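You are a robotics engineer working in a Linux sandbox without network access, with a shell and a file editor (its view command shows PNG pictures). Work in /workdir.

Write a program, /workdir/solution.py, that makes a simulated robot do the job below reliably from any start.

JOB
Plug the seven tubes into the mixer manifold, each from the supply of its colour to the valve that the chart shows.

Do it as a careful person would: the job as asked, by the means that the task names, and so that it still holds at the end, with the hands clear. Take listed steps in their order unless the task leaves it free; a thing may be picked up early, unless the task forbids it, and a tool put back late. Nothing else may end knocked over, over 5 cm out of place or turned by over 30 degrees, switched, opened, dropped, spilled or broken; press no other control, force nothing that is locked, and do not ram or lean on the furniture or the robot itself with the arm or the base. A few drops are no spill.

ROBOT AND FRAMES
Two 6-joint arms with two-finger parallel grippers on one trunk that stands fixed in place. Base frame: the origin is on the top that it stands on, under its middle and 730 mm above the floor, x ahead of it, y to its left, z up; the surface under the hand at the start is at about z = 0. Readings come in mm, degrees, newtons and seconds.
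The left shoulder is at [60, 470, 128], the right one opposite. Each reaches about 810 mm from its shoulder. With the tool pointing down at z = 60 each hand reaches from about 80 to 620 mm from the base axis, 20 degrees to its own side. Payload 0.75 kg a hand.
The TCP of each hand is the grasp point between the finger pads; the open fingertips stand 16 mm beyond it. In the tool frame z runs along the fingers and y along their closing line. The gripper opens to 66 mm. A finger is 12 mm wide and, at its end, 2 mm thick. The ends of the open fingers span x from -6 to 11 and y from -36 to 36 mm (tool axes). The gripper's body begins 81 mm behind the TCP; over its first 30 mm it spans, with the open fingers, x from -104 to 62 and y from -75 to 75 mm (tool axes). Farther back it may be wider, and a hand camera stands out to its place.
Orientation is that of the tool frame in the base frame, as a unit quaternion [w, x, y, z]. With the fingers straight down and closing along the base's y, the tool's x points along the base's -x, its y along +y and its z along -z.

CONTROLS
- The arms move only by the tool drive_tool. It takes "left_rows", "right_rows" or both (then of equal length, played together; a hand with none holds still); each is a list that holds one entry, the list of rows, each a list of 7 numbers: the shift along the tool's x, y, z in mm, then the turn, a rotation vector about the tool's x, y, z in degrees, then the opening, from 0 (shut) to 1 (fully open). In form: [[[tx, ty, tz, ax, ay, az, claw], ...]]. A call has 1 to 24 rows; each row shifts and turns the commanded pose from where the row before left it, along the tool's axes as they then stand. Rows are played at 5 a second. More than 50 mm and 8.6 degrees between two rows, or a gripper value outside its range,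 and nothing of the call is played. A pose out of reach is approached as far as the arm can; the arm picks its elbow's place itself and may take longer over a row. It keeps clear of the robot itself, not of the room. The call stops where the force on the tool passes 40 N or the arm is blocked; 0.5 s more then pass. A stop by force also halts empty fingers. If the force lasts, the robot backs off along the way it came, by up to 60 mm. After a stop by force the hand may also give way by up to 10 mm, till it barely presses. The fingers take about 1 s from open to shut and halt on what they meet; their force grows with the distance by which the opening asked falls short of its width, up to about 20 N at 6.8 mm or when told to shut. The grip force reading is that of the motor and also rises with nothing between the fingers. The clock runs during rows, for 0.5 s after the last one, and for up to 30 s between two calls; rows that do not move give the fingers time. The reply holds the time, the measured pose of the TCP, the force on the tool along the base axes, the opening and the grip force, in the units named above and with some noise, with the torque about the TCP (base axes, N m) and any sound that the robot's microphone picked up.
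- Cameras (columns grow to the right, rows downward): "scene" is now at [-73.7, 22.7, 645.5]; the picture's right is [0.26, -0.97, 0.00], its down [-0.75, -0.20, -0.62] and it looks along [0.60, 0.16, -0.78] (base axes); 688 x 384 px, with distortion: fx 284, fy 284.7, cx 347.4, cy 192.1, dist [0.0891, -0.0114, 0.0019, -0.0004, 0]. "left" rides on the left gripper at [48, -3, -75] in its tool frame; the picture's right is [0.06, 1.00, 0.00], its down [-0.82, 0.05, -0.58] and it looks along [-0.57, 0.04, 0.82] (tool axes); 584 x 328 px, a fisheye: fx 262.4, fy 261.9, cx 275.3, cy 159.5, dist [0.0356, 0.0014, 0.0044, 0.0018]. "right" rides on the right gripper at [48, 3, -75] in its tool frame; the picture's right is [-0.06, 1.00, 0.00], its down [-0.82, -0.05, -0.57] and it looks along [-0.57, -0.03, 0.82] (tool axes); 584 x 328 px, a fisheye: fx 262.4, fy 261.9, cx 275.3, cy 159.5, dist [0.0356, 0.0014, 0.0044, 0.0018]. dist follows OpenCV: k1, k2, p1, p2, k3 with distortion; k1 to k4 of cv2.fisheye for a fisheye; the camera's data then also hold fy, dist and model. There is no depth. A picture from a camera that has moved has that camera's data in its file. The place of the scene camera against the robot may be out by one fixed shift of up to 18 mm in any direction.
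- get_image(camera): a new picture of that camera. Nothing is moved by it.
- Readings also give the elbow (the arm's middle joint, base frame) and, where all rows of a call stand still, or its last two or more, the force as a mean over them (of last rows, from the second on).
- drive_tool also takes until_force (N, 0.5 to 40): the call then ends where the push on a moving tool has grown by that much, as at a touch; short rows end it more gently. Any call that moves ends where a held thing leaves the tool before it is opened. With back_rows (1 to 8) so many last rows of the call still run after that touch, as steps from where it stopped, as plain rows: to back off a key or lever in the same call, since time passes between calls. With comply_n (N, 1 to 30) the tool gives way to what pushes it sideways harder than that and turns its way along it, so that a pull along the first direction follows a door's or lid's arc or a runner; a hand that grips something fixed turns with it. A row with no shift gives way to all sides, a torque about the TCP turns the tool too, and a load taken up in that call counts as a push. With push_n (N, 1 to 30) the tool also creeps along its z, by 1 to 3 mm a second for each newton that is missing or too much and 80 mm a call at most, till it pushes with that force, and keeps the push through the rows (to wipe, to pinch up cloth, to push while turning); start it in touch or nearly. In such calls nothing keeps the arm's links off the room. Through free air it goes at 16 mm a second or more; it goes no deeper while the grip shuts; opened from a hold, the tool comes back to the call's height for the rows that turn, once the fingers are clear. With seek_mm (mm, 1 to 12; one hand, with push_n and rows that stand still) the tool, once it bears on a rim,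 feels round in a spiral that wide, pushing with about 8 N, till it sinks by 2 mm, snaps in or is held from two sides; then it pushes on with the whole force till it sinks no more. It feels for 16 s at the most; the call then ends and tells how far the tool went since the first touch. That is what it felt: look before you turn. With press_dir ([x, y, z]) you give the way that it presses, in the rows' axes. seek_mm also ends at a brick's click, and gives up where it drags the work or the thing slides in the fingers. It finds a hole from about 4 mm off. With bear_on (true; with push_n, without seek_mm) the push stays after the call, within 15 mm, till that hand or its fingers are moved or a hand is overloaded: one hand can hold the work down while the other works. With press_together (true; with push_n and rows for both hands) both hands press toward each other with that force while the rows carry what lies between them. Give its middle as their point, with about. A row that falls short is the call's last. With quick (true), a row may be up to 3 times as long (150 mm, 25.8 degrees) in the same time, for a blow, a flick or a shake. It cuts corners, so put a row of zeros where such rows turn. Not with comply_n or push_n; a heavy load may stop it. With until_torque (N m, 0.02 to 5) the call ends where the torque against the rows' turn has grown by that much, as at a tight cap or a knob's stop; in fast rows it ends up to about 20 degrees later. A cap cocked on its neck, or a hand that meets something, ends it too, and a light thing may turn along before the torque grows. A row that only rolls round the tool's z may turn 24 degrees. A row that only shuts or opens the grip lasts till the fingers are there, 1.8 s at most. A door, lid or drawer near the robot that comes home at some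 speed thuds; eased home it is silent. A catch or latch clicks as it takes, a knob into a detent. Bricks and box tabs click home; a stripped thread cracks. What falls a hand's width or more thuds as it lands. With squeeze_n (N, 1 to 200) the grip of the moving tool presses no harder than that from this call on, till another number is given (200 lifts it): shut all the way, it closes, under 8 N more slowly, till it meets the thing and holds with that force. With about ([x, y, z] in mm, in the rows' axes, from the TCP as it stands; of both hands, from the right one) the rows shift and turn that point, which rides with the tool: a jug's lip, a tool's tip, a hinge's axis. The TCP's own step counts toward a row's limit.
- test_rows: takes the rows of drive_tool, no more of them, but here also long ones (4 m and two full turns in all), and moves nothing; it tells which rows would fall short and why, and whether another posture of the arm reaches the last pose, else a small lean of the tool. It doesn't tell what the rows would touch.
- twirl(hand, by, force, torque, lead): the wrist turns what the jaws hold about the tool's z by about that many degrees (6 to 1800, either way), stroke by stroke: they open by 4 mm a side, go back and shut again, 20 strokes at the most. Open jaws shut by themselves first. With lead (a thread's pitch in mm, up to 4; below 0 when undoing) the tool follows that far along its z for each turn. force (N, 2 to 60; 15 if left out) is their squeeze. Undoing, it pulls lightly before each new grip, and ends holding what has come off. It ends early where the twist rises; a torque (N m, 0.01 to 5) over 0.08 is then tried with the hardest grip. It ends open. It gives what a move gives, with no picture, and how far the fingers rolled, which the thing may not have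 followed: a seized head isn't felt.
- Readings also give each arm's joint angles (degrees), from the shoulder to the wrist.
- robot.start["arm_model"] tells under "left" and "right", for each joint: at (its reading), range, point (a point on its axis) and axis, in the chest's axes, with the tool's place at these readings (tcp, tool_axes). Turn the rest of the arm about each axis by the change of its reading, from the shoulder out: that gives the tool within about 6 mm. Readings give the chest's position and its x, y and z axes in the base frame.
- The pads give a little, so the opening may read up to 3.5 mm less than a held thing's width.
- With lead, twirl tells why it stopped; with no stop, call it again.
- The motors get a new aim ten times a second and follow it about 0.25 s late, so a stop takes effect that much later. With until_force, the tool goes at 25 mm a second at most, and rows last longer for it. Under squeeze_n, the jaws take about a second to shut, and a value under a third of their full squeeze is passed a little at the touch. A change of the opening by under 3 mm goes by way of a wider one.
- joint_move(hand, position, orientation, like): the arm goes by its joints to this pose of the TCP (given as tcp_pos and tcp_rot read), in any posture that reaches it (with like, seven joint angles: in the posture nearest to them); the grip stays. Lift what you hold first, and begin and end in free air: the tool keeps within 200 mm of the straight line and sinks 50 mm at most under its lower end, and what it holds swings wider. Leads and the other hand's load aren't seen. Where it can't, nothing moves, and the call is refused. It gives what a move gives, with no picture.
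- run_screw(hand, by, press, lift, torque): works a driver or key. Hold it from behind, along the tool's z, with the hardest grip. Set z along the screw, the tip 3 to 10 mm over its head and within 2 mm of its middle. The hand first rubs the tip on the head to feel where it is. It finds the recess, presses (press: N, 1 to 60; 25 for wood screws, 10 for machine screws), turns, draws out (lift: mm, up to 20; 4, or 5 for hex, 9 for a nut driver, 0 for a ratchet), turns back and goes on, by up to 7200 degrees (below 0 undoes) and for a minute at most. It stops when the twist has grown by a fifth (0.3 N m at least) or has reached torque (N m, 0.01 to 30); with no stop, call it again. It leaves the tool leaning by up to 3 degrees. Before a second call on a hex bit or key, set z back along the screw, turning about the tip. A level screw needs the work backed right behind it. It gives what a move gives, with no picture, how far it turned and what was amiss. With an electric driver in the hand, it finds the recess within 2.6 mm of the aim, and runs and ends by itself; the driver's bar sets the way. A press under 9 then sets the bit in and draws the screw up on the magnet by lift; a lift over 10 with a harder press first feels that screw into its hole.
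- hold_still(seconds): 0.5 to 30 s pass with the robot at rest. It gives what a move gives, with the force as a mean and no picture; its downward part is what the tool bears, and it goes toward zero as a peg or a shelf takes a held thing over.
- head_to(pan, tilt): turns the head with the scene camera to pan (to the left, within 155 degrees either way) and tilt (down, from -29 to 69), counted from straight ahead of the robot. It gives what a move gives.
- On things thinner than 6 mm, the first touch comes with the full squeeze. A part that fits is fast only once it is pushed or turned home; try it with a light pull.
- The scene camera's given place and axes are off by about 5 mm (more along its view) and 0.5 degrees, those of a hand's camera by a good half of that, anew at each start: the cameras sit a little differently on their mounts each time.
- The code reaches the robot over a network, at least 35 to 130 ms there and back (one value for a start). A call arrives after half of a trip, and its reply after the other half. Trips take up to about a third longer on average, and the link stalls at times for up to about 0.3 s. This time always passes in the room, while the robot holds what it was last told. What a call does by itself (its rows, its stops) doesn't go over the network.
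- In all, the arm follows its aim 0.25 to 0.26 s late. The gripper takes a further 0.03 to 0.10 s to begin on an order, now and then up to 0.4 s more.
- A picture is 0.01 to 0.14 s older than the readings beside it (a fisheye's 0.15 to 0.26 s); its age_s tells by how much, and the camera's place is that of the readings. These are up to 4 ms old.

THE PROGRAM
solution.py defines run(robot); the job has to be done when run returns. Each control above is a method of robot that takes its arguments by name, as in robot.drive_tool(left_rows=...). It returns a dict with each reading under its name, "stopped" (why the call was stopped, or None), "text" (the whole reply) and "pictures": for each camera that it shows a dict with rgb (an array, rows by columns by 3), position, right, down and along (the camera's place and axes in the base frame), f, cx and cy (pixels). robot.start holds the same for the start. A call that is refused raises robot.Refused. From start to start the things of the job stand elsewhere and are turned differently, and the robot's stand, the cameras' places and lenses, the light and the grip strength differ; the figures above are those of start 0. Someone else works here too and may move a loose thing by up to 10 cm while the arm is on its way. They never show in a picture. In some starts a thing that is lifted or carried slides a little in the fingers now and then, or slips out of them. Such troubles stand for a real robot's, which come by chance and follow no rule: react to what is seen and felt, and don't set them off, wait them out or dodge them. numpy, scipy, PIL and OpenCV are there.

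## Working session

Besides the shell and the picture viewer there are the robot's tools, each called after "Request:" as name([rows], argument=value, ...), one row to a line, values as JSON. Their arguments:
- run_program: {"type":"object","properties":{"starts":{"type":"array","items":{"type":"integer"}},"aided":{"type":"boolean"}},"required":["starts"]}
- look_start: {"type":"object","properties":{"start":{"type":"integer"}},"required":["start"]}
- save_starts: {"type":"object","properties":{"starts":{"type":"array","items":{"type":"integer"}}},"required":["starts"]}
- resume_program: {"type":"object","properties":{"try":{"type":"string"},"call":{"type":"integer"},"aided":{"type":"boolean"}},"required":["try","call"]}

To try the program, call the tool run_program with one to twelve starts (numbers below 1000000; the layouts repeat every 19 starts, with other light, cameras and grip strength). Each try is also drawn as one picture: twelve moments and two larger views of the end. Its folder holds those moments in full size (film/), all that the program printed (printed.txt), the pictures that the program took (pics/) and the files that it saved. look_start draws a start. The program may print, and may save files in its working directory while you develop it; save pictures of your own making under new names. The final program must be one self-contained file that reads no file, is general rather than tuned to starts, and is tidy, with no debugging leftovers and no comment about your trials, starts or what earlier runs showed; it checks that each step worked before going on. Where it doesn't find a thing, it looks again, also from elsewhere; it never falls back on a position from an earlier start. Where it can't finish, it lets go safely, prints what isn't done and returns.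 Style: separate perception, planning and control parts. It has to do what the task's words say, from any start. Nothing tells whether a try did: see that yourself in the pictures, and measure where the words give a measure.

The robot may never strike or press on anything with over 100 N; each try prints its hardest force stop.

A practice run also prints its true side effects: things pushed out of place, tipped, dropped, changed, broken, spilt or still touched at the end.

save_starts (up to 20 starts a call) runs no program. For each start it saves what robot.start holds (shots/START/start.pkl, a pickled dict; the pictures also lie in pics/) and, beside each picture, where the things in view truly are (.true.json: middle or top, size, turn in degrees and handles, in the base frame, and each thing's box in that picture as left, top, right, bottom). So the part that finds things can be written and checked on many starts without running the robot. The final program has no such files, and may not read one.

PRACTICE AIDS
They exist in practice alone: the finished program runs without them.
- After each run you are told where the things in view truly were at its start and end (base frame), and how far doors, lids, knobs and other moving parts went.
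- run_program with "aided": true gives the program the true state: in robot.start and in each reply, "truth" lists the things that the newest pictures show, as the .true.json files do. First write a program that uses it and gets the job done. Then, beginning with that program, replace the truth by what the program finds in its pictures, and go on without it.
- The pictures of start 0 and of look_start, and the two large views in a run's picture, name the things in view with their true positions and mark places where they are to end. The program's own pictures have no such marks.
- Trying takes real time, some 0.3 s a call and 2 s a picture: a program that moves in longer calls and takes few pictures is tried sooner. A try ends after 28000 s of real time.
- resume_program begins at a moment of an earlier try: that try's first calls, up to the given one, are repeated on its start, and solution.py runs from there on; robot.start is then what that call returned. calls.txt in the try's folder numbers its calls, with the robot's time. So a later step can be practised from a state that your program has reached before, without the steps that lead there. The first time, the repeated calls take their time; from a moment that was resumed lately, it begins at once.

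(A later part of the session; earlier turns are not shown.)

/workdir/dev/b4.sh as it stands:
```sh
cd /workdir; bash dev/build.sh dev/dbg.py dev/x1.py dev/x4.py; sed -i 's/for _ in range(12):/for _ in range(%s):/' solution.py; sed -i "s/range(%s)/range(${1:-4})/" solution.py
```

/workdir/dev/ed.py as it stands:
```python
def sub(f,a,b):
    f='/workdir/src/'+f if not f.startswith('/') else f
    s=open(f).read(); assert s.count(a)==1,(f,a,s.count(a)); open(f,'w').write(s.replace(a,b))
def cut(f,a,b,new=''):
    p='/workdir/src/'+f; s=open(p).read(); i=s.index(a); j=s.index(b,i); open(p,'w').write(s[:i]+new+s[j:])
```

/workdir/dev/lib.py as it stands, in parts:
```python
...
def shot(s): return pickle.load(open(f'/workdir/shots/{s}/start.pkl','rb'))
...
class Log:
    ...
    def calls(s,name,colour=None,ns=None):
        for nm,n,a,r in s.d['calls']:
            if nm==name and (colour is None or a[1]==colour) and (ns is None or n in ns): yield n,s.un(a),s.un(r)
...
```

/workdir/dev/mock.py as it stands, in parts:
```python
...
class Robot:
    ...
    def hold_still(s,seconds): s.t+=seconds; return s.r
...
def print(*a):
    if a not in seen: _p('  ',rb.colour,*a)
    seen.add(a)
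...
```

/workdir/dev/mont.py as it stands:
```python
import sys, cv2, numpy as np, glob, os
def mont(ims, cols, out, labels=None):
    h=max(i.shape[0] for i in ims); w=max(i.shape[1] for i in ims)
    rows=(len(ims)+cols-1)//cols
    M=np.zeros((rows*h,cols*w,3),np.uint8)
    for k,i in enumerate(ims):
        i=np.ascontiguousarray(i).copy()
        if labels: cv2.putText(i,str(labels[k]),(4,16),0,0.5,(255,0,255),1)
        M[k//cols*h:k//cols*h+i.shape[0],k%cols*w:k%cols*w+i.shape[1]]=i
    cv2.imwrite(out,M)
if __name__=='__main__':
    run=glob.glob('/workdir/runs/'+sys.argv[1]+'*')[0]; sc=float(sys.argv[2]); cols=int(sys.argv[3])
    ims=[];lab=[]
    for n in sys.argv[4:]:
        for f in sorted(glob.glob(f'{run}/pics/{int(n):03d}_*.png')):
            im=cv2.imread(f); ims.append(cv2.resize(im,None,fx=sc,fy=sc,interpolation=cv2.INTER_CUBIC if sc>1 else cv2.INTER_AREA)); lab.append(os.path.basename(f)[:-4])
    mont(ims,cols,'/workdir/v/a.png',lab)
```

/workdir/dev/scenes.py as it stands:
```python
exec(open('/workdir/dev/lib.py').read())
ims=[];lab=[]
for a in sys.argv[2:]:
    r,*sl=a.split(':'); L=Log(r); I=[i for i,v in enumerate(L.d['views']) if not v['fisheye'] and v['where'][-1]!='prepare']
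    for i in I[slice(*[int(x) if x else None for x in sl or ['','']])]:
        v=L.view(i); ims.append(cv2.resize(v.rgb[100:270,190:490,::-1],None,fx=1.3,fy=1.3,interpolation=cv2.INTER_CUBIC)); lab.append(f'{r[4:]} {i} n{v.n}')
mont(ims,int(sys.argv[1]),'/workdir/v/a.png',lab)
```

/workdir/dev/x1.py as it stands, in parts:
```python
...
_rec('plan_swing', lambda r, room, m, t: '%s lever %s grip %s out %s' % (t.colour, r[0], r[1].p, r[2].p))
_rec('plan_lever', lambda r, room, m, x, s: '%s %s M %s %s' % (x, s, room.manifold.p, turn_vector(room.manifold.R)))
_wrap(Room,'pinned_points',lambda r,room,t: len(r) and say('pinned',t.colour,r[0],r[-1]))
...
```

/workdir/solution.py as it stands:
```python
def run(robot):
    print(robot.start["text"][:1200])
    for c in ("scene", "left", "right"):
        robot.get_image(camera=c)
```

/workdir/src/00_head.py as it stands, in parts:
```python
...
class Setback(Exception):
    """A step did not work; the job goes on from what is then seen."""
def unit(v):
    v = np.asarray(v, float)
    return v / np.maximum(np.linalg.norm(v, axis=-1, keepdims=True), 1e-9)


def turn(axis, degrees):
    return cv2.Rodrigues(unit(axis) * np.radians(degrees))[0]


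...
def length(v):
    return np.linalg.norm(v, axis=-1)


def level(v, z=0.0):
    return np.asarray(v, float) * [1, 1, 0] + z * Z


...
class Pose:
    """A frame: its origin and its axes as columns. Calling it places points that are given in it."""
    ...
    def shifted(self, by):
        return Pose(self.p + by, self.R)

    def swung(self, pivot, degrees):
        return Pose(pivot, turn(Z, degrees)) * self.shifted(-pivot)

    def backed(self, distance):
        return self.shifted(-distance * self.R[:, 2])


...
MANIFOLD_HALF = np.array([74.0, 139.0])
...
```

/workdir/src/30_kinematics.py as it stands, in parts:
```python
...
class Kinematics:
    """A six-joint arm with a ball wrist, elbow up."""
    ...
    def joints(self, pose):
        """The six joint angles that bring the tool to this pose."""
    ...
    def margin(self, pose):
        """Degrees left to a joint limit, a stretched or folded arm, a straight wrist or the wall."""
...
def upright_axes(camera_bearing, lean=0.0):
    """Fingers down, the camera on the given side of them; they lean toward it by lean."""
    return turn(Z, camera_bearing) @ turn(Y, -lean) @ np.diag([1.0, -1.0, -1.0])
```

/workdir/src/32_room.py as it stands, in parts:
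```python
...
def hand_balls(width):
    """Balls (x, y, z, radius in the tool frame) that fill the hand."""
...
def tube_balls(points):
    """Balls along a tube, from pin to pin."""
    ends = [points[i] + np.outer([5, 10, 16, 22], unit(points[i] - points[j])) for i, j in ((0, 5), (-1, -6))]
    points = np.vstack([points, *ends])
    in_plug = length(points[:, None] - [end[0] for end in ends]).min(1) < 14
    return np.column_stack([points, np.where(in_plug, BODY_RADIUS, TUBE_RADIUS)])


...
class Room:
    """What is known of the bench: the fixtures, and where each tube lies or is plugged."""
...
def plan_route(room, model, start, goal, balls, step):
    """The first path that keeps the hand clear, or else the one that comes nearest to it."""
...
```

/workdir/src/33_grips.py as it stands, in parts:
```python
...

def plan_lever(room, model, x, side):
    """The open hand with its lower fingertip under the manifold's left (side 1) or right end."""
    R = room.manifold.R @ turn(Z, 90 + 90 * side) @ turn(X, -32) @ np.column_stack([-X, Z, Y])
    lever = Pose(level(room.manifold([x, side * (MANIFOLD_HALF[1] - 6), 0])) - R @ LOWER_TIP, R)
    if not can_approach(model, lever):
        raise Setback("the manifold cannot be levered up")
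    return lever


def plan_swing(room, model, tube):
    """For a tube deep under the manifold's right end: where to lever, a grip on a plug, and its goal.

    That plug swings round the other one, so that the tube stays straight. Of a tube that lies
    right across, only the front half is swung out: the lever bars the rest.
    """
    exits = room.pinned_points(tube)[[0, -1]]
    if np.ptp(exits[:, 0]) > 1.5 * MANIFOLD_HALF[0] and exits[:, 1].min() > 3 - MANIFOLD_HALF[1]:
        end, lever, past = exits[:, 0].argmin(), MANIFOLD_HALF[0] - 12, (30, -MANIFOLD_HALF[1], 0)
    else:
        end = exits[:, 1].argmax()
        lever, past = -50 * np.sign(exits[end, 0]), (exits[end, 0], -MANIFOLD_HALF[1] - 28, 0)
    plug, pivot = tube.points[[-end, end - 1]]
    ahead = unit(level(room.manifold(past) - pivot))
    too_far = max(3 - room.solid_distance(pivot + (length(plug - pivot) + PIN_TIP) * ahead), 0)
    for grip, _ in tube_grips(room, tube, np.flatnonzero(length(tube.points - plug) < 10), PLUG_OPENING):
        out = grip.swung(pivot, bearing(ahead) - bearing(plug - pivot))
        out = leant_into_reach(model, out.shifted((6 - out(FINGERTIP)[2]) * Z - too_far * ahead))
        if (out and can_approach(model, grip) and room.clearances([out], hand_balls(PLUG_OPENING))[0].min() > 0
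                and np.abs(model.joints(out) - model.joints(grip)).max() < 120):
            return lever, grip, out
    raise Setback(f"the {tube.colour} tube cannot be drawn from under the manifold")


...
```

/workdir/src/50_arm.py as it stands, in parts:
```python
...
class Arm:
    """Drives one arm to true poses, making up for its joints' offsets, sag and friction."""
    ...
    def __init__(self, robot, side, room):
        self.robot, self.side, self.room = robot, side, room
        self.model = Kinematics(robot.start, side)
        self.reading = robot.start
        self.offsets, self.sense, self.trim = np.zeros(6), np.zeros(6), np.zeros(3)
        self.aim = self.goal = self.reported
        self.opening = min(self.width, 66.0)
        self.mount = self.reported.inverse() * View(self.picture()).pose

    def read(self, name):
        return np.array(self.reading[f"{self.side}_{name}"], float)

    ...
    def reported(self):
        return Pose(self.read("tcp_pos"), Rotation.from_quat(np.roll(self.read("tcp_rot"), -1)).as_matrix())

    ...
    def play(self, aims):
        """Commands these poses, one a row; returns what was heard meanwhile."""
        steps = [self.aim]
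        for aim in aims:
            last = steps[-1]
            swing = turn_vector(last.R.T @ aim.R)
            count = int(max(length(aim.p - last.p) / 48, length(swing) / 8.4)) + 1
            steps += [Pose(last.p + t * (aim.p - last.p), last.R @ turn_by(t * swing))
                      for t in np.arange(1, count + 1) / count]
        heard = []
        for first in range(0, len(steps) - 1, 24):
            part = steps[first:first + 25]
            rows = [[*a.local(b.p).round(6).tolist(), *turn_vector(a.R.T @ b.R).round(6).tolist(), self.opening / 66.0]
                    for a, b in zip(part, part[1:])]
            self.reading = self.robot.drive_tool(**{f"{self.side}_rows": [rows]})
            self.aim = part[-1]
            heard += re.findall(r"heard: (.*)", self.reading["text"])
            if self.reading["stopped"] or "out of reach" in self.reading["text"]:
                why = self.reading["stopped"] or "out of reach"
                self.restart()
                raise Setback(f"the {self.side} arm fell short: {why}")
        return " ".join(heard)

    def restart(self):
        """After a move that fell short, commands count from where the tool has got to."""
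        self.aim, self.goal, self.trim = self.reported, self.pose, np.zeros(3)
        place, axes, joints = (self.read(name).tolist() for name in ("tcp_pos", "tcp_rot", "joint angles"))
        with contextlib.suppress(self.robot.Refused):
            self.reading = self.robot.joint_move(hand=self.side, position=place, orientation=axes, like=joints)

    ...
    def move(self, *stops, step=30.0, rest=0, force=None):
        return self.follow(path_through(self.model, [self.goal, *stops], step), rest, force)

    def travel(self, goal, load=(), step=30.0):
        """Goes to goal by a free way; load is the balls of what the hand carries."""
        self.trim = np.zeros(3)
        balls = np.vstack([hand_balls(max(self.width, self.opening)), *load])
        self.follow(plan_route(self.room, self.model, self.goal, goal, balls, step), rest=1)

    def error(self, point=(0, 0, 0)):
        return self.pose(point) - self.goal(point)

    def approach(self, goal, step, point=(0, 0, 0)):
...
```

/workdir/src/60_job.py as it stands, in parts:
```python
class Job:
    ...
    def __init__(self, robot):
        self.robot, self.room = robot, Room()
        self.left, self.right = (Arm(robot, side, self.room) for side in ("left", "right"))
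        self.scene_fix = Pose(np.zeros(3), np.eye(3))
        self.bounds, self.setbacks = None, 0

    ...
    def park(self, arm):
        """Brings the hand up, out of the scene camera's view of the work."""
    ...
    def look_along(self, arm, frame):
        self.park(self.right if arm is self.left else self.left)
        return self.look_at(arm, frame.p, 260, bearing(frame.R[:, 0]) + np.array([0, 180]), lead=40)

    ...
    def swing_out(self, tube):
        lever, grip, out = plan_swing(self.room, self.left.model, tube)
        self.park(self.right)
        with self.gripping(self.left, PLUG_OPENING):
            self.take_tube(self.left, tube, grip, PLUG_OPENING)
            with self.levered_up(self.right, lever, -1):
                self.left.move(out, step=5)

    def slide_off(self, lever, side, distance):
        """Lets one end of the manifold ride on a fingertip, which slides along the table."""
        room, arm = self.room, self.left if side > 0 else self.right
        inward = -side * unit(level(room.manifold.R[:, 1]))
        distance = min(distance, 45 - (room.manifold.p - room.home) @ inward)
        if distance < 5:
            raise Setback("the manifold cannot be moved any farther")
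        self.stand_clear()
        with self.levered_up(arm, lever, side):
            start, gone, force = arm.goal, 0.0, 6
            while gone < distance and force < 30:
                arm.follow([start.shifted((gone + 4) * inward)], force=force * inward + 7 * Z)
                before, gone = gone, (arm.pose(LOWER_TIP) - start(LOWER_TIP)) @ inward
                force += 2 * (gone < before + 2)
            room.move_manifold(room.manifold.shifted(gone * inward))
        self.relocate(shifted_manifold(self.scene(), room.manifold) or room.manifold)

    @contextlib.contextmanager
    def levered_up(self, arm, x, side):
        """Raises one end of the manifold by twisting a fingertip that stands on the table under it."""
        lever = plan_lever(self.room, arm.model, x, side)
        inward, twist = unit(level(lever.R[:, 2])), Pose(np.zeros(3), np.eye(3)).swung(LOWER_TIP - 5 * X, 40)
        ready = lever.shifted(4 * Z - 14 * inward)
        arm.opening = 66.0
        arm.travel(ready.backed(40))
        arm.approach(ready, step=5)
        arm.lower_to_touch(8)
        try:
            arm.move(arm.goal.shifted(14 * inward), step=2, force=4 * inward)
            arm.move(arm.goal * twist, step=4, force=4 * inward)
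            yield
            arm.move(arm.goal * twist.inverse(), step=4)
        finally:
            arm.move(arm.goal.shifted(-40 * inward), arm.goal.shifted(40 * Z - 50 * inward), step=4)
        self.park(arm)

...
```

View /workdir/v/a.png

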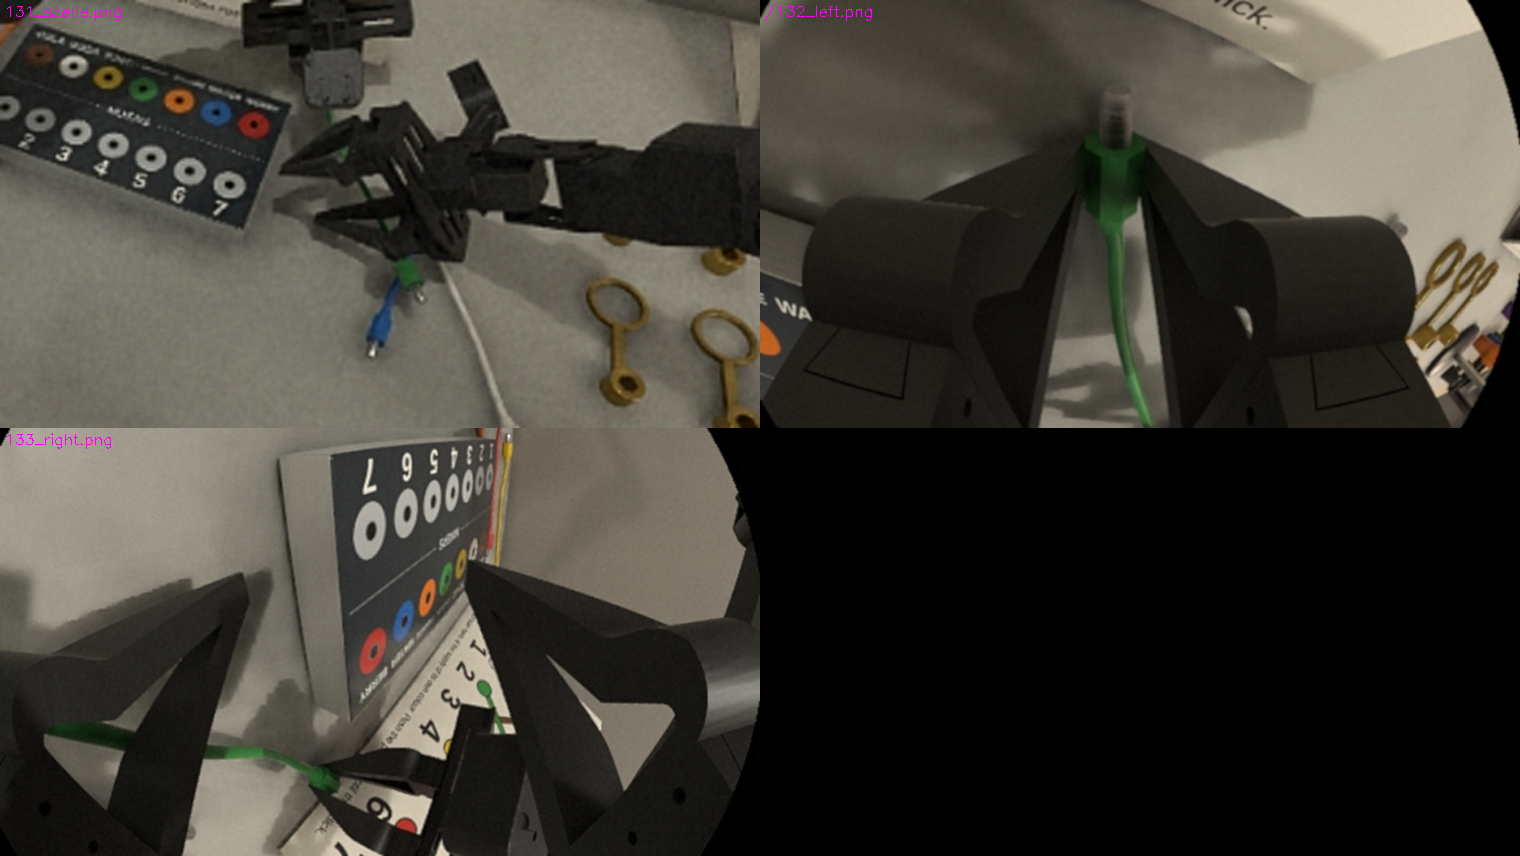

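```bash
cd /workdir && cat > dev/t36.py <<'E'
exec(open('/workdir/dev/lib.py').read())
K=Kinematics(shot(8),'right'); KL=Kinematics(shot(8),'left')
L=Log('045_start27'); C=list(L.calls('plan_swing'))
twist=Pose(np.zeros(3), np.eye(3)).swung(LOWER_TIP - 5 * X, 40)
for (n,a,r),x in zip(C,(62,-50)):
  room,_,t=a; side=-1
  for yaw in (20,10,0,-20,-30,-35,-40,-45,-50):
    R = room.manifold.R @ turn(Z, 90 + 90 * side+yaw) @ turn(X, -32) @ np.column_stack([-X, Z, Y])
    lever = Pose(level(room.manifold([x, side * (MANIFOLD_HALF[1] - 6), 0])) - R @ LOWER_TIP, R)
    b=hand_balls(66); tb=tube_balls(t.points); lb=hand_balls(14)
    o=[]
    for T in (lever,lever*twist,lever.shifted(-40*Y)):
        c=T(b[:,:3]); o+=[(length(c[:,None]-tb[:,:3])-b[:,3:]-tb[:,3]).min(), min((length(c[:,None]-P(lb[:,:3]))-b[:,3:]-lb[:,3]).min() for P in r[1:])]
    print(x,yaw,K.joints(lever).round(),[round(K.margin(T)) for T in (lever,lever*twist,lever.backed(54),lever.shifted(40*Z-50*Y))],np.round(o))
  print(r[1].R[:,0],r[2].R[:,0])
E
python3 dev/t36.py
```

```text
62 20 [ 43.  50.  65.  66.  56. -10.] [20, 15, 27, 30] [53. 25. 40. 32. 80. 25.]
62 10 [ 45.  45.  75.  72.  45. -11.] [25, 21, 33, 35] [54. 21. 41. 24. 79. 23.]
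62 0 [ 47.  41.  82.  79.  34. -12.] [24, 26, 27, 27] [54. 15. 45. 16. 79. 22.]
62 -20 [ 53.  37.  91. 108.  13. -26.] [3, 5, 4, 6] [53. -4. 52.  1. 80. 16.]
62 -30 [ 57.  36.  92. 172.   5. -83.] [-5, -3, -3, -4] [ 52. -14.  52.  -6.  82.   6.]
62 -35 [  59.   36.   92. -137.    7. -130.] [-3, -3, -1, -4] [ 52. -23.  52.  -8.  83.  -4.]
62 -40 [  60.   37.   91. -113.   12. -150.] [2, 1, 3, -1] [ 52. -33.  52. -16.  85. -14.]
62 -45 [  62.   37.   90. -101.   17. -159.] [7, 5, 8, 4] [ 52. -40.  52. -28.  86. -25.]
62 -50 [  64.   38.   89.  -93.   22. -163.] [12, 10, 14, 9] [ 51. -42.  52. -38.  87. -35.]
[-1.  0.  0.] [-0.83 -0.55  0.  ]
-50 20 [ 53.  37.  90.  79.  44. -22.] [33, 29, 38, 38] [ -0. -19.   9. -20.  -4.  15.]
-50 10 [ 56.  34.  96.  89.  35. -25.] [25, 26, 28, 28] [  1.  -7.  11. -20.  -3.  30.]
-50 0 [ 59.  32. 101. 103.  25. -32.] [15, 17, 17, 18] [  4.   8.   6. -13.  -2.  45.]
-50 -20 [ 66.  30. 105. 174.  12. -85.] [1, 4, 2, 1] [ 2. 40. 11.  9. -5. 57.]
-50 -30 [  70.   30.  105. -136.   15. -126.] [5, 5, 6, 3] [ 8. 55. 20. 19. -3. 55.]
-50 -35 [  72.   30.  104. -120.   19. -138.] [9, 8, 10, 7] [13. 57. 25. 23. -1. 54.]
-50 -40 [  74.   31.  102. -108.   23. -146.] [13, 12, 15, 11] [18. 58. 31. 26.  2. 53.]
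-50 -45 [  76.   32.  101. -100.   28. -150.] [18, 17, 20, 16] [24. 57. 32. 30.  4. 53.]
-50 -50 [  77.   33.   98.  -93.   32. -154.] [21, 21, 21, 21] [30. 56. 29. 34.  6. 52.]
[0.78 0.63 0.  ] [0.95 0.31 0.08]
```

```bash
cd /workdir && python3 - <<'E'
exec(open('dev/ed.py').read())
sub('33_grips.py','''def plan_lever(room, model, x, side):
    """The open hand with its lower fingertip under the manifold's left (side 1) or right end."""
    R = room.manifold.R @ turn(Z, 90 + 90 * side) @''','''def plan_lever(room, model, side, x, yaw=0):
    """The open hand with its lower fingertip under the manifold's left (side 1) or right end."""
    R = room.manifold.R @ turn(Z, 90 + 90 * side + yaw) @''')
sub('33_grips.py','''        end, lever, past = exits[:, 0].argmin(), MANIFOLD_HALF[0] - 12, (30, -MANIFOLD_HALF[1], 0)
''','''        end, lever, past = exits[:, 0].argmin(), (MANIFOLD_HALF[0] - 12, 15), (30, -MANIFOLD_HALF[1], 0)
''')
sub('33_grips.py','''lever, past = -50 * np.sign(exits[end, 0]), (exits''','''lever, past = np.sign(exits[end, 0]) * np.array([-50, -45]), (exits''')
sub('33_grips.py','''    """For a tube deep under the manifold's right end: where to lever, a grip on a plug, and its goal.

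    That plug swings round the other one, so that the tube stays straight. Of a tube that lies
    right across, only the front half is swung out: the lever bars the rest.
''','''    """For a tube deep under the manifold's right end: the lever's x and yaw, a grip on a plug, and its goal.

    That plug swings round the other one, so that the tube stays straight. The lever is turned
    away from the tube, which could catch in its finger. Of a tube that lies right across, only
    the front half is swung out: the lever bars the rest.
''')
sub('60_job.py','with self.levered_up(self.right, lever, -1):','with self.levered_up(self.right, -1, *lever):')
sub('60_job.py','with self.levered_up(arm, lever, side):','with self.levered_up(arm, side, lever):')
sub('60_job.py','def levered_up(self, arm, x, side):','def levered_up(self, arm, side, x, yaw=0):')
sub('60_job.py','''plan_lever(self.room, arm.model, x, side)
''','''plan_lever(self.room, arm.model, side, x, yaw)
''')
sub('60_job.py','''        ready = lever.shifted(4 * Z - 14 * inward)
''','''        way_in = 14 * inward / np.cos(np.radians(yaw))
        ready = lever.shifted(4 * Z - way_in)
''')
sub('60_job.py','arm.goal.shifted(14 * inward), step=2','arm.goal.shifted(way_in), step=2')
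E
sed -i "s/lambda r, room, m, x, s: '%s %s M/lambda r, room, m, s, x, *y: '%s %s M/" dev/x1.py
cat > dev/t37.py <<'E'
exec(open('/workdir/dev/lib.py').read())
K=Kinematics(shot(8),'right'); KL=Kinematics(shot(8),'left')
L=Log('045_start27'); C=list(L.calls('plan_swing'))
rest=Pose(np.array([190.0, -330, 300]), upright_axes(180))
for (n,a,r) in C:
    room,_,t=a; lv,g,o=plan_swing(room,KL,t); lever=plan_lever(room,K,-1,*lv); inward=unit(level(lever.R[:,2]))
    b=hand_balls(66); lb=hand_balls(14); room.courses.pop('green')
    for A,B,P in ((rest,lever.shifted(4*Z-18*inward).backed(40),g),(lever.shifted(40*Z-50*inward),rest,o)):
        path=plan_route(room,K,A,B,b,30)
        print(lv,len(path),np.round([(length(T(b[:,:3])[:,None]-P(lb[:,:3]))-b[:,3:]-lb[:,3]).min() for T in path]).min(), min((T(b[:,:3])[:,2]-b[:,3]).min() for T in path))
E
python3 dev/t37.py
cat src/00_head.py src/10_camera.py src/30_kinematics.py src/32_room.py src/50_arm.py > solution.py; cat >> solution.py <<'E'
def run(robot):
    np.set_printoptions(precision=1, suppress=True)
    L, R = (Arm(robot, s, Room()) for s in ("left", "right"))
    def show(tag, r):
        L.reading = R.reading = r
        print(tag, L.reported.p, R.reported.p, R.read("contact_force"), r["stopped"])
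    R.move(Pose(np.array([190.0, -330, 300]), upright_axes(180)), Pose(np.array([150.0, -230, 30]), upright_axes(180)))
    R.move(R.goal.shifted(-30 * Z), step=3)
    show("pressed", robot.hold_still(seconds=1))
    show("again", robot.hold_still(seconds=1))
    for i in range(2):
        L.restart()
        show("left joint_move", robot.hold_still(seconds=1))
    R.move(R.goal.shifted(60 * Z), step=6)
    print(R.error())
E
```

```text
(np.float64(62.0), 15) 16 93.0 26.45423619633594
(np.float64(62.0), 15) 16 21.0 54.72439404345305
[-50. -45.] 46 83.0 26.407190178533106
[-50. -45.] 46 63.0 45.58470304699637
```

Request:
run_program(starts=[0], aided=true)

```text
start 0: the program crashed; ended at 8 s after 5 calls; force stops 1, the hardest at 57 N; side effects: none; picture: runs/049_start0/film.png
truly, at the start (base frame, mm): brown tube middle [448.0, 405.0, 5.0]; brown plug middle [327.0, 399.0, 7.0], turned 94.0 degrees; brown plug middle [570.0, 409.0, 7.0], turned 91.0 degrees; white tube middle [261.0, -110.0, 5.0]; white plug middle [140.0, -128.0, 7.0], turned 98.0 degrees; white plug middle [382.0, -93.0, 7.0], turned 98.0 degrees; yellow tube middle [481.0, 481.0, 5.0]; yellow plug middle [359.0, 475.0, 7.0], turned 93.0 degrees; yellow plug middle [603.0, 487.0, 7.0], turned 93.0 degrees; green tube middle [349.0, -2.0, 5.0]; green plug middle [227.0, 1.0, 7.0], turned 89.0 degrees; green plug middle [471.0, -5.0, 7.0], turned 89.0 degrees; orange tube middle [366.0, 370.0, 5.0]; orange plug middle [244.0, 368.0, 7.0], turned 91.0 degrees; orange plug middle [488.0, 373.0, 7.0], turned 91.0 degrees; blue tube middle [369.0, -52.0, 5.0]
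truly, at the end (base frame, mm): brown tube middle [448.0, 405.0, 5.0]; brown plug middle [327.0, 399.0, 7.0], turned 94.0 degrees; brown plug middle [570.0, 409.0, 7.0], turned 91.0 degrees; white tube middle [261.0, -110.0, 5.0]; white plug middle [140.0, -128.0, 7.0], turned 98.0 degrees; white plug middle [382.0, -93.0, 7.0], turned 98.0 degrees; yellow tube middle [481.0, 481.0, 5.0]; yellow plug middle [359.0, 475.0, 7.0], turned 93.0 degrees; yellow plug middle [603.0, 487.0, 7.0], turned 93.0 degrees; green tube middle [349.0, -2.0, 5.0]; green plug middle [227.0, 1.0, 7.0], turned 89.0 degrees; green plug middle [471.0, -5.0, 7.0], turned 89.0 degrees; orange tube middle [366.0, 370.0, 5.0]; orange plug middle [244.0, 368.0, 7.0], turned 91.0 degrees; orange plug middle [488.0, 373.0, 7.0], turned 91.0 degrees; blue tube middle [369.0, -52.0, 5.0]
Traceback (most recent call last):
  File "solution.py", line 618, in run
    R.move(R.goal.shifted(-30 * Z), step=3)
    ~~~~~~^^^^^^^^^^^^^^^^^^^^^^^^^^^^^^^^^
  File "solution.py", line 585, in move
    return self.follow(path_through(self.model, [self.goal, *stops], step), rest, force)
           ~~~~~~~~~~~^^^^^^^^^^^^^^^^^^^^^^^^^^^^^^^^^^^^^^^^^^^^^^^^^^^^^^^^^^^^^^^^^^
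  File "solution.py", line 582, in follow
    return self.play(aims + aims[-1:] * rest)
           ~~~~~~~~~^^^^^^^^^^^^^^^^^^^^^^^^^
  File "solution.py", line 560, in play
    raise Setback(f"the {self.side} arm fell short: {why}")
<run_path>.Setback: the right arm fell short: stopped in row 9 (right hand): the force on the tool passed its limit at 57 N (the readings are from after the stop); the commanded pose is now the measured one
```

```bash
cd /workdir && sed -i 's/    R.move(R.goal.shifted(-30 \* Z), step=3)/    R.move(R.goal.shifted(-5 * Z), step=2); R.lower_to_touch(20); R.move(R.goal.shifted(-1.5 * Z), step=0.5)/' solution.py
```

```text
(no output)
```

Request:
run_program(starts=[0], aided=true)

```text
start 0: the program ran to its end; ended at 27 s after 25 calls; force stops 0; side effects: none; picture: runs/050_start0/film.png
truly, at the start (base frame, mm): brown tube middle [448.0, 405.0, 5.0]; brown plug middle [327.0, 399.0, 7.0], turned 94.0 degrees; brown plug middle [570.0, 409.0, 7.0], turned 91.0 degrees; white tube middle [261.0, -110.0, 5.0]; white plug middle [140.0, -128.0, 7.0], turned 98.0 degrees; white plug middle [382.0, -93.0, 7.0], turned 98.0 degrees; yellow tube middle [481.0, 481.0, 5.0]; yellow plug middle [359.0, 475.0, 7.0], turned 93.0 degrees; yellow plug middle [603.0, 487.0, 7.0], turned 93.0 degrees; green tube middle [349.0, -2.0, 5.0]; green plug middle [227.0, 1.0, 7.0], turned 89.0 degrees; green plug middle [471.0, -5.0, 7.0], turned 89.0 degrees; orange tube middle [366.0, 370.0, 5.0]; orange plug middle [244.0, 368.0, 7.0], turned 91.0 degrees; orange plug middle [488.0, 373.0, 7.0], turned 91.0 degrees; blue tube middle [369.0, -52.0, 5.0]
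truly, at the end (base frame, mm): brown tube middle [448.0, 405.0, 5.0]; brown plug middle [327.0, 399.0, 7.0], turned 94.0 degrees; brown plug middle [570.0, 409.0, 7.0], turned 91.0 degrees; white tube middle [261.0, -110.0, 5.0]; white plug middle [140.0, -128.0, 7.0], turned 98.0 degrees; white plug middle [382.0, -93.0, 7.0], turned 98.0 degrees; yellow tube middle [481.0, 481.0, 5.0]; yellow plug middle [359.0, 475.0, 7.0], turned 93.0 degrees; yellow plug middle [603.0, 487.0, 7.0], turned 93.0 degrees; green tube middle [349.0, -2.0, 5.0]; green plug middle [227.0, 1.0, 7.0], turned 89.0 degrees; green plug middle [471.0, -5.0, 7.0], turned 89.0 degrees; orange tube middle [366.0, 370.0, 5.0]; orange plug middle [244.0, 368.0, 7.0], turned 91.0 degrees; orange plug middle [488.0, 373.0, 7.0], turned 91.0 degrees; blue tube middle [369.0, -52.0, 5.0]
pressed [327.9 377.5 339.4] [ 151.4 -231.4   17.4] [-0.6 -1.2 12.2] None
again [327.8 377.5 339.4] [ 151.4 -231.5   17.4] [-0.3 -1.4 11.4] None
left joint_move [328.  377.9 338.5] [ 151.4 -231.5   17.4] [-0.9 -2.1 12.2] None
left joint_move [328.4 377.4 337.6] [ 151.4 -231.5   17.4] [-1.4 -1.8 12.1] None
[ 1.6 -2.3  1.2]
```

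```bash
cd /workdir && python3 - <<'E'
exec(open('dev/ed.py').read())
sub('50_arm.py','''        self.robot, self.side, self.room = robot, side, room
''','''        self.robot, self.side, self.room, self.other = robot, side, room, None
''')
sub('50_arm.py','''                why = self.reading["stopped"] or "out of reach"
                self.restart()
                raise Setback(f"the {self.side} arm fell short: {why}")
''','''                stopped = self.reading["stopped"]
                for arm in (self.other, self) if stopped else (self,):
                    arm.restart(self.reading)
                raise Setback(f"the {self.side} arm fell short: {stopped or 'out of reach'}")
''')
sub('50_arm.py','''    def restart(self):
        """After a move that fell short, commands count from where the tool has got to."""
''','''    def restart(self, reading):
        """Lets commands count from where the tool has got to; after a stop, both arms need that."""
        self.reading = reading
''')
sub('50_arm.py','''goal, balls, step), rest=1)
''','''goal, balls, step), rest=1)
        if length(self.error()) > 25:
            self.restart(self.reading)
            raise Setback(f"the {self.side} hand is not where it was sent")
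''')
sub('60_job.py','''        self.scene_fix = Pose(np.zeros(3), np.eye(3))
''','''        self.left.other, self.right.other = self.right, self.left
        self.scene_fix = Pose(np.zeros(3), np.eye(3))
''')
sub('60_job.py','self.park(self.right if arm is self.left else self.left)','self.park(arm.other)')
E
cat > dev/t38.py <<'E'
exec(open('/workdir/dev/lib.py').read())
for d in glob.glob('/workdir/runs/04[12]*'):
    L=Log(os.path.basename(d)); M=L.d['moves']
    o=[(m[0],m[1],m[-1].round(),m[7].round()) for m in M if length(m[-1])>17]
    if o: print(L.name,o)
E
python3 dev/t38.py | cut -c1-400; bash dev/b4.sh 4
```

```text
042_start179 [('left', 109, array([23., 19.,  4.]), array([-2., 11.,  2.]))]
042_start103 [('left', 101, array([ 38.,  46., -10.]), array([-8., 31., -6.])), ('right', 102, array([20., -9.,  3.]), array([ 3., -4.,  2.]))]
042_start198 [('left', 108, array([25., 24.,  2.]), array([4., 8., 5.]))]
1973 solution.py
```

Request:
run_program(starts=[4454,27,122,84], aided=true)

```text
start 4454: the program ran to its end; ended at 234 s after 129 calls; force stops 0; side effects: none; picture: runs/051_start4454/film.png
truly, at the start (base frame, mm): brown tube middle [220.0, 338.0, 6.0]; brown plug middle [109.0, 288.0, 7.0], turned 114.0 degrees; brown plug middle [331.0, 388.0, 8.0], turned 115.0 degrees; white tube middle [267.0, -118.0, 6.0]; white plug middle [160.0, -176.0, 7.0], turned 118.0 degrees; white plug middle [374.0, -58.0, 8.0], turned 120.0 degrees; yellow tube middle [409.0, 530.0, 5.0]; yellow plug middle [287.0, 522.0, 7.0], turned 94.0 degrees; yellow plug middle [531.0, 538.0, 7.0], turned 94.0 degrees; green tube middle [329.0, 115.0, 6.0]; green plug middle [207.0, 115.0, 21.0], turned 89.0 degrees; green plug middle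 [453.0, 115.0, 18.0], turned 94.0 degrees; orange tube middle [315.0, 374.0, 5.0]; orange plug middle [193.0, 379.0, 7.0], turned 88.0 degrees; orange plug middle [437.0, 369.0, 7.0], turned 88.0 degrees; blue tube middle [331.0, -79.0, 5.0]
truly, at the end (base frame, mm): brown tube middle [220.0, 338.0, 6.0]; brown plug middle [109.0, 288.0, 7.0], turned 114.0 degrees; brown plug middle [331.0, 388.0, 8.0], turned 115.0 degrees; white tube middle [267.0, -118.0, 6.0]; white plug middle [160.0, -176.0, 7.0], turned 118.0 degrees; white plug middle [374.0, -58.0, 8.0], turned 120.0 degrees; yellow tube middle [409.0, 530.0, 5.0]; yellow plug middle [287.0, 522.0, 7.0], turned 94.0 degrees; yellow plug middle [531.0, 538.0, 7.0], turned 94.0 degrees; green tube middle [356.0, 11.0, 5.0]; green plug middle [244.0, -37.0, 16.0], turned 114.0 degrees; green plug middle [473.0, 44.0, 9.0], turned 104.0 degrees; orange tube middle [315.0, 374.0, 5.0]; orange plug middle [193.0, 379.0, 7.0], turned 88.0 degrees; orange plug middle [437.0, 369.0, 7.0], turned 88.0 degrees; blue tube middle [329.0, -81.0, 5.0]

start 27: the program ran to its end; ended at 235 s after 133 calls; force stops 0; side effects: none; picture: runs/051_start27/film.png
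truly, at the start (base frame, mm): brown tube middle [220.0, 338.0, 6.0]; brown plug middle [109.0, 288.0, 7.0], turned 114.0 degrees; brown plug middle [331.0, 388.0, 8.0], turned 115.0 degrees; white tube middle [267.0, -118.0, 6.0]; white plug middle [160.0, -176.0, 7.0], turned 118.0 degrees; white plug middle [374.0, -58.0, 8.0], turned 120.0 degrees; yellow tube middle [409.0, 530.0, 5.0]; yellow plug middle [287.0, 522.0, 7.0], turned 94.0 degrees; yellow plug middle [531.0, 538.0, 7.0], turned 94.0 degrees; green tube middle [329.0, 115.0, 6.0]; green plug middle [207.0, 115.0, 21.0], turned 89.0 degrees; green plug middle [453.0, 115.0, 18.0], turned 94.0 degrees; orange tube middle [315.0, 374.0, 5.0]; orange plug middle [193.0, 379.0, 7.0], turned 88.0 degrees; orange plug middle [437.0, 369.0, 7.0], turned 88.0 degrees; blue tube middle [331.0, -79.0, 5.0]
truly, at the end (base frame, mm): brown tube middle [220.0, 338.0, 6.0]; brown plug middle [109.0, 288.0, 7.0], turned 114.0 degrees; brown plug middle [331.0, 388.0, 8.0], turned 115.0 degrees; white tube middle [267.0, -118.0, 6.0]; white plug middle [160.0, -176.0, 7.0], turned 118.0 degrees; white plug middle [374.0, -58.0, 8.0], turned 120.0 degrees; yellow tube middle [409.0, 530.0, 5.0]; yellow plug middle [287.0, 522.0, 7.0], turned 94.0 degrees; yellow plug middle [531.0, 538.0, 7.0], turned 94.0 degrees; green tube middle [353.0, 10.0, 6.0]; green plug middle [240.0, -34.0, 17.0], turned 105.0 degrees; green plug middle [471.0, 40.0, 8.0], turned 104.0 degrees; orange tube middle [315.0, 374.0, 5.0]; orange plug middle [193.0, 379.0, 7.0], turned 88.0 degrees; orange plug middle [437.0, 369.0, 7.0], turned 88.0 degrees; blue tube middle [329.0, -81.0, 5.0]

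start 122: the program ran to its end; ended at 228 s after 128 calls; force stops 0; side effects: none; picture: runs/051_start122/film.png
truly, at the start (base frame, mm): brown tube middle [220.0, 338.0, 6.0]; brown plug middle [109.0, 288.0, 7.0], turned 114.0 degrees; brown plug middle [331.0, 388.0, 8.0], turned 115.0 degrees; white tube middle [267.0, -118.0, 6.0]; white plug middle [160.0, -176.0, 7.0], turned 118.0 degrees; white plug middle [374.0, -58.0, 8.0], turned 120.0 degrees; yellow tube middle [409.0, 530.0, 5.0]; yellow plug middle [287.0, 522.0, 7.0], turned 94.0 degrees; yellow plug middle [531.0, 538.0, 7.0], turned 94.0 degrees; green tube middle [329.0, 115.0, 6.0]; green plug middle [207.0, 115.0, 21.0], turned 89.0 degrees; green plug middle [453.0, 115.0, 18.0], turned 94.0 degrees; orange tube middle [315.0, 374.0, 5.0]; orange plug middle [193.0, 379.0, 7.0], turned 88.0 degrees; orange plug middle [437.0, 369.0, 7.0], turned 88.0 degrees; blue tube middle [331.0, -79.0, 5.0]
truly, at the end (base frame, mm): brown tube middle [220.0, 338.0, 6.0]; brown plug middle [109.0, 288.0, 7.0], turned 114.0 degrees; brown plug middle [331.0, 388.0, 8.0], turned 115.0 degrees; white tube middle [267.0, -118.0, 6.0]; white plug middle [160.0, -176.0, 7.0], turned 118.0 degrees; white plug middle [374.0, -58.0, 8.0], turned 120.0 degrees; yellow tube middle [409.0, 530.0, 5.0]; yellow plug middle [287.0, 522.0, 7.0], turned 94.0 degrees; yellow plug middle [531.0, 538.0, 7.0], turned 94.0 degrees; green tube middle [353.0, 10.0, 4.0]; green plug middle [236.0, -24.0, 8.0], turned 103.0 degrees; green plug middle [470.0, 47.0, 8.0], turned 108.0 degrees; orange tube middle [315.0, 374.0, 5.0]; orange plug middle [193.0, 379.0, 7.0], turned 88.0 degrees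; orange plug middle [437.0, 369.0, 7.0], turned 88.0 degrees; blue tube middle [329.0, -81.0, 5.0]

start 84: the program ran to its end; ended at 225 s after 131 calls; force stops 0; side effects: none; picture: runs/051_start84/film.png
truly, at the start (base frame, mm): brown tube middle [220.0, 338.0, 6.0]; brown plug middle [109.0, 288.0, 7.0], turned 114.0 degrees; brown plug middle [331.0, 388.0, 8.0], turned 115.0 degrees; white tube middle [267.0, -118.0, 6.0]; white plug middle [160.0, -176.0, 7.0], turned 118.0 degrees; white plug middle [374.0, -58.0, 8.0], turned 120.0 degrees; yellow tube middle [409.0, 530.0, 5.0]; yellow plug middle [287.0, 522.0, 7.0], turned 94.0 degrees; yellow plug middle [531.0, 538.0, 7.0], turned 94.0 degrees; green tube middle [329.0, 115.0, 6.0]; green plug middle [207.0, 115.0, 21.0], turned 89.0 degrees; green plug middle [453.0, 115.0, 18.0], turned 94.0 degrees; orange tube middle [315.0, 374.0, 5.0]; orange plug middle [193.0, 379.0, 7.0], turned 88.0 degrees; orange plug middle [437.0, 369.0, 7.0], turned 88.0 degrees; blue tube middle [331.0, -79.0, 5.0]
truly, at the end (base frame, mm): brown tube middle [220.0, 338.0, 6.0]; brown plug middle [109.0, 288.0, 7.0], turned 114.0 degrees; brown plug middle [331.0, 388.0, 8.0], turned 115.0 degrees; white tube middle [267.0, -117.0, 6.0]; white plug middle [160.0, -176.0, 7.0], turned 118.0 degrees; white plug middle [374.0, -58.0, 8.0], turned 119.0 degrees; yellow tube middle [409.0, 530.0, 5.0]; yellow plug middle [287.0, 522.0, 7.0], turned 94.0 degrees; yellow plug middle [531.0, 538.0, 7.0], turned 94.0 degrees; green tube middle [359.0, 10.0, 5.0]; green plug middle [246.0, -35.0, 15.0], turned 114.0 degrees; green plug middle [475.0, 47.0, 8.0], turned 106.0 degrees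; orange tube middle [315.0, 374.0, 5.0]; orange plug middle [193.0, 379.0, 7.0], turned 88.0 degrees; orange plug middle [437.0, 369.0, 7.0], turned 88.0 degrees; blue tube middle [329.0, -80.0, 5.0]
```

```bash
cd /workdir && for d in runs/051_*; do echo == $d; grep -e plan_swing -e SETBACK -e heard $d/printed.txt | uniq | cut -c1-170 | head -14; done
```

```text
== runs/051_start122
[40 79] plan_swing green lever (np.float64(62.0), 15) grip [224.3 113.   17. ] out [264.9 -19.3  23. ]
[80 144] plan_swing green lever [-50. -45.] grip [433.1 139.4  20.1] out [469.   41.5  22.6]
== runs/051_start27
[40 76] plan_swing green lever (np.float64(62.0), 15) grip [226.1 112.6  17. ] out [265.5 -18.   23. ]
[81 140] plan_swing green lever [-50. -45.] grip [445.4 125.7  18.4] out [471.4  42.5  22.3]
== runs/051_start4454
[40 77] plan_swing green lever (np.float64(62.0), 15) grip [224.9 112.7  17. ] out [265.1 -19.   23. ]
[79 140] plan_swing green lever [-50. -45.] grip [445.5 121.7  17. ] out [471.2  40.9  22.5]
== runs/051_start84
[40 77] plan_swing green lever (np.float64(62.0), 15) grip [225.2 112.6  17. ] out [264.3 -18.   23. ]
[83 143] plan_swing green lever [-50. -45.] grip [449.  114.4  17. ] out [472.5  40.6  22.5]
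```

```bash
cd /workdir && cat > dev/t38.py <<'E'
exec(open('/workdir/dev/lib.py').read())
for d in sorted(glob.glob('/workdir/runs/'+sys.argv[1])):
    L=Log(os.path.basename(d)); M=L.d['moves']
    o=['%s%d e%s F%s'%(m[0][0],m[1],m[-1].round().astype(int),m[7].round().astype(int)) for m in M if m[1]>36 and (length(m[-1])>float(sys.argv[2]) or length(m[7])>float(sys.argv[3]))]
    print(L.name,*o[:6])
E
python3 dev/t38.py '051*' 10 13; python3 dev/t38.py '045*' 10 15; cp -r src keep/src_051; cat dev/p4.sh; ls dev/x*
```

```text
051_start122 r62 e[ 0 -1  5] F[-25 -27  12] r111 e[-2 -3  3] F[-12 -27  15] r113 e[-2 -1  3] F[ -6 -11   6] r117 e[-1 -2  2] F[ -7 -12   8]
051_start27 r61 e[ 3 -3  2] F[ -8 -14   7] r63 e[ 0 -2  4] F[-17 -19   9] r107 e[-7  0  4] F[-11 -24  12] r113 e[-5  2  4] F[ -6 -13   9]
051_start4454 r59 e[ 3 -2  2] F[ -7 -10   6] r61 e[-1 -2  4] F[-17 -19   8] r104 e[-4  0  3] F[-12 -23  13] r110 e[-3  0  3] F[ -4 -10   7]
051_start84 r65 e[-2 -1  6] F[-16 -20  10] r114 e[-7 -1  5] F[-13 -26  14] r116 e[-6  2  6] F[ -8 -10   5] r120 e[-6  1  5] F[ -7 -14  10]
045_start122 r59 e[ 2 -2  1] F[ -9 -16   8] l110 e[10 17  0] F[-10  19   5]
045_start160 l109 e[10 13 -1] F[-7 15  4]
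045_start27 r66 e[ 3 -1  2] F[ -7 -12   6] r118 e[1 0 3] F[ -5 -15   7] l122 e[11 16  1] F[-7 16  5]
045_start84 r70 e[2 0 4] F[ -9 -18   9] r119 e[-1 -1  4] F[ -7 -20   9] l123 e[10 15  0] F[-8 16  5]
cd /workdir; n=$(ls runs | tail -1 | cut -c1-3); python3 dev/scenes.py 4 $(ls runs | grep ^$n | sed "s/$/:${S:-0}:-1/"); for d in runs/${n}_*; do echo == $d; grep -v -e track_man -e ' cal ' -e '^Setback' -e lies_on -e plan_carry $d/printed.txt | tr -s ' ' | tr -d "'" | sed 's/SETBACK \[[a-z_, ]*\]//;s/ o \[.*//' | cut -c1-170 | awk -v k=${1:-3} '($3!="l" && $3!="r") || NR%k==0'; done
dev/x1.py
dev/x2.py
dev/x3.py
dev/x4.py
dev/x5.py
dev/x6.py
```

```bash
cd /workdir && python3 - <<'E'
exec(open('dev/ed.py').read())
sub('60_job.py','''            arm.move(arm.goal.shifted(way_in), step=2, force=4 * inward)
''','''            for part in np.diff([0, *np.linspace(0.5, 1, 8)]):
                arm.move(arm.goal.shifted(part * way_in), step=2, force=4 * inward)
                if arm.read("contact_force") @ inward < -10:
                    break
''')
E
cat > dev/t39.py <<'E'
exec(open('/workdir/dev/lib.py').read())
for d in sorted(glob.glob('/workdir/runs/'+sys.argv[1])):
    L=Log(os.path.basename(d)); M=L.d['moves']; print(L.name)
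    for l in open(d+'/printed.txt'):
        if 'plan_lever' in l:
            n=int(l[1:].split()[0]); print('  ',*['%s%.0f'%(m[0][0].replace('r',''),length(m[7])) for m in M if n<m[1]<n+32])
        if 'SETB' in l or 'heard' in l or 'plan_swing' in l: print('  ',l[:150].strip())
E
bash dev/b4.sh 6
```

```text
1976 solution.py
```

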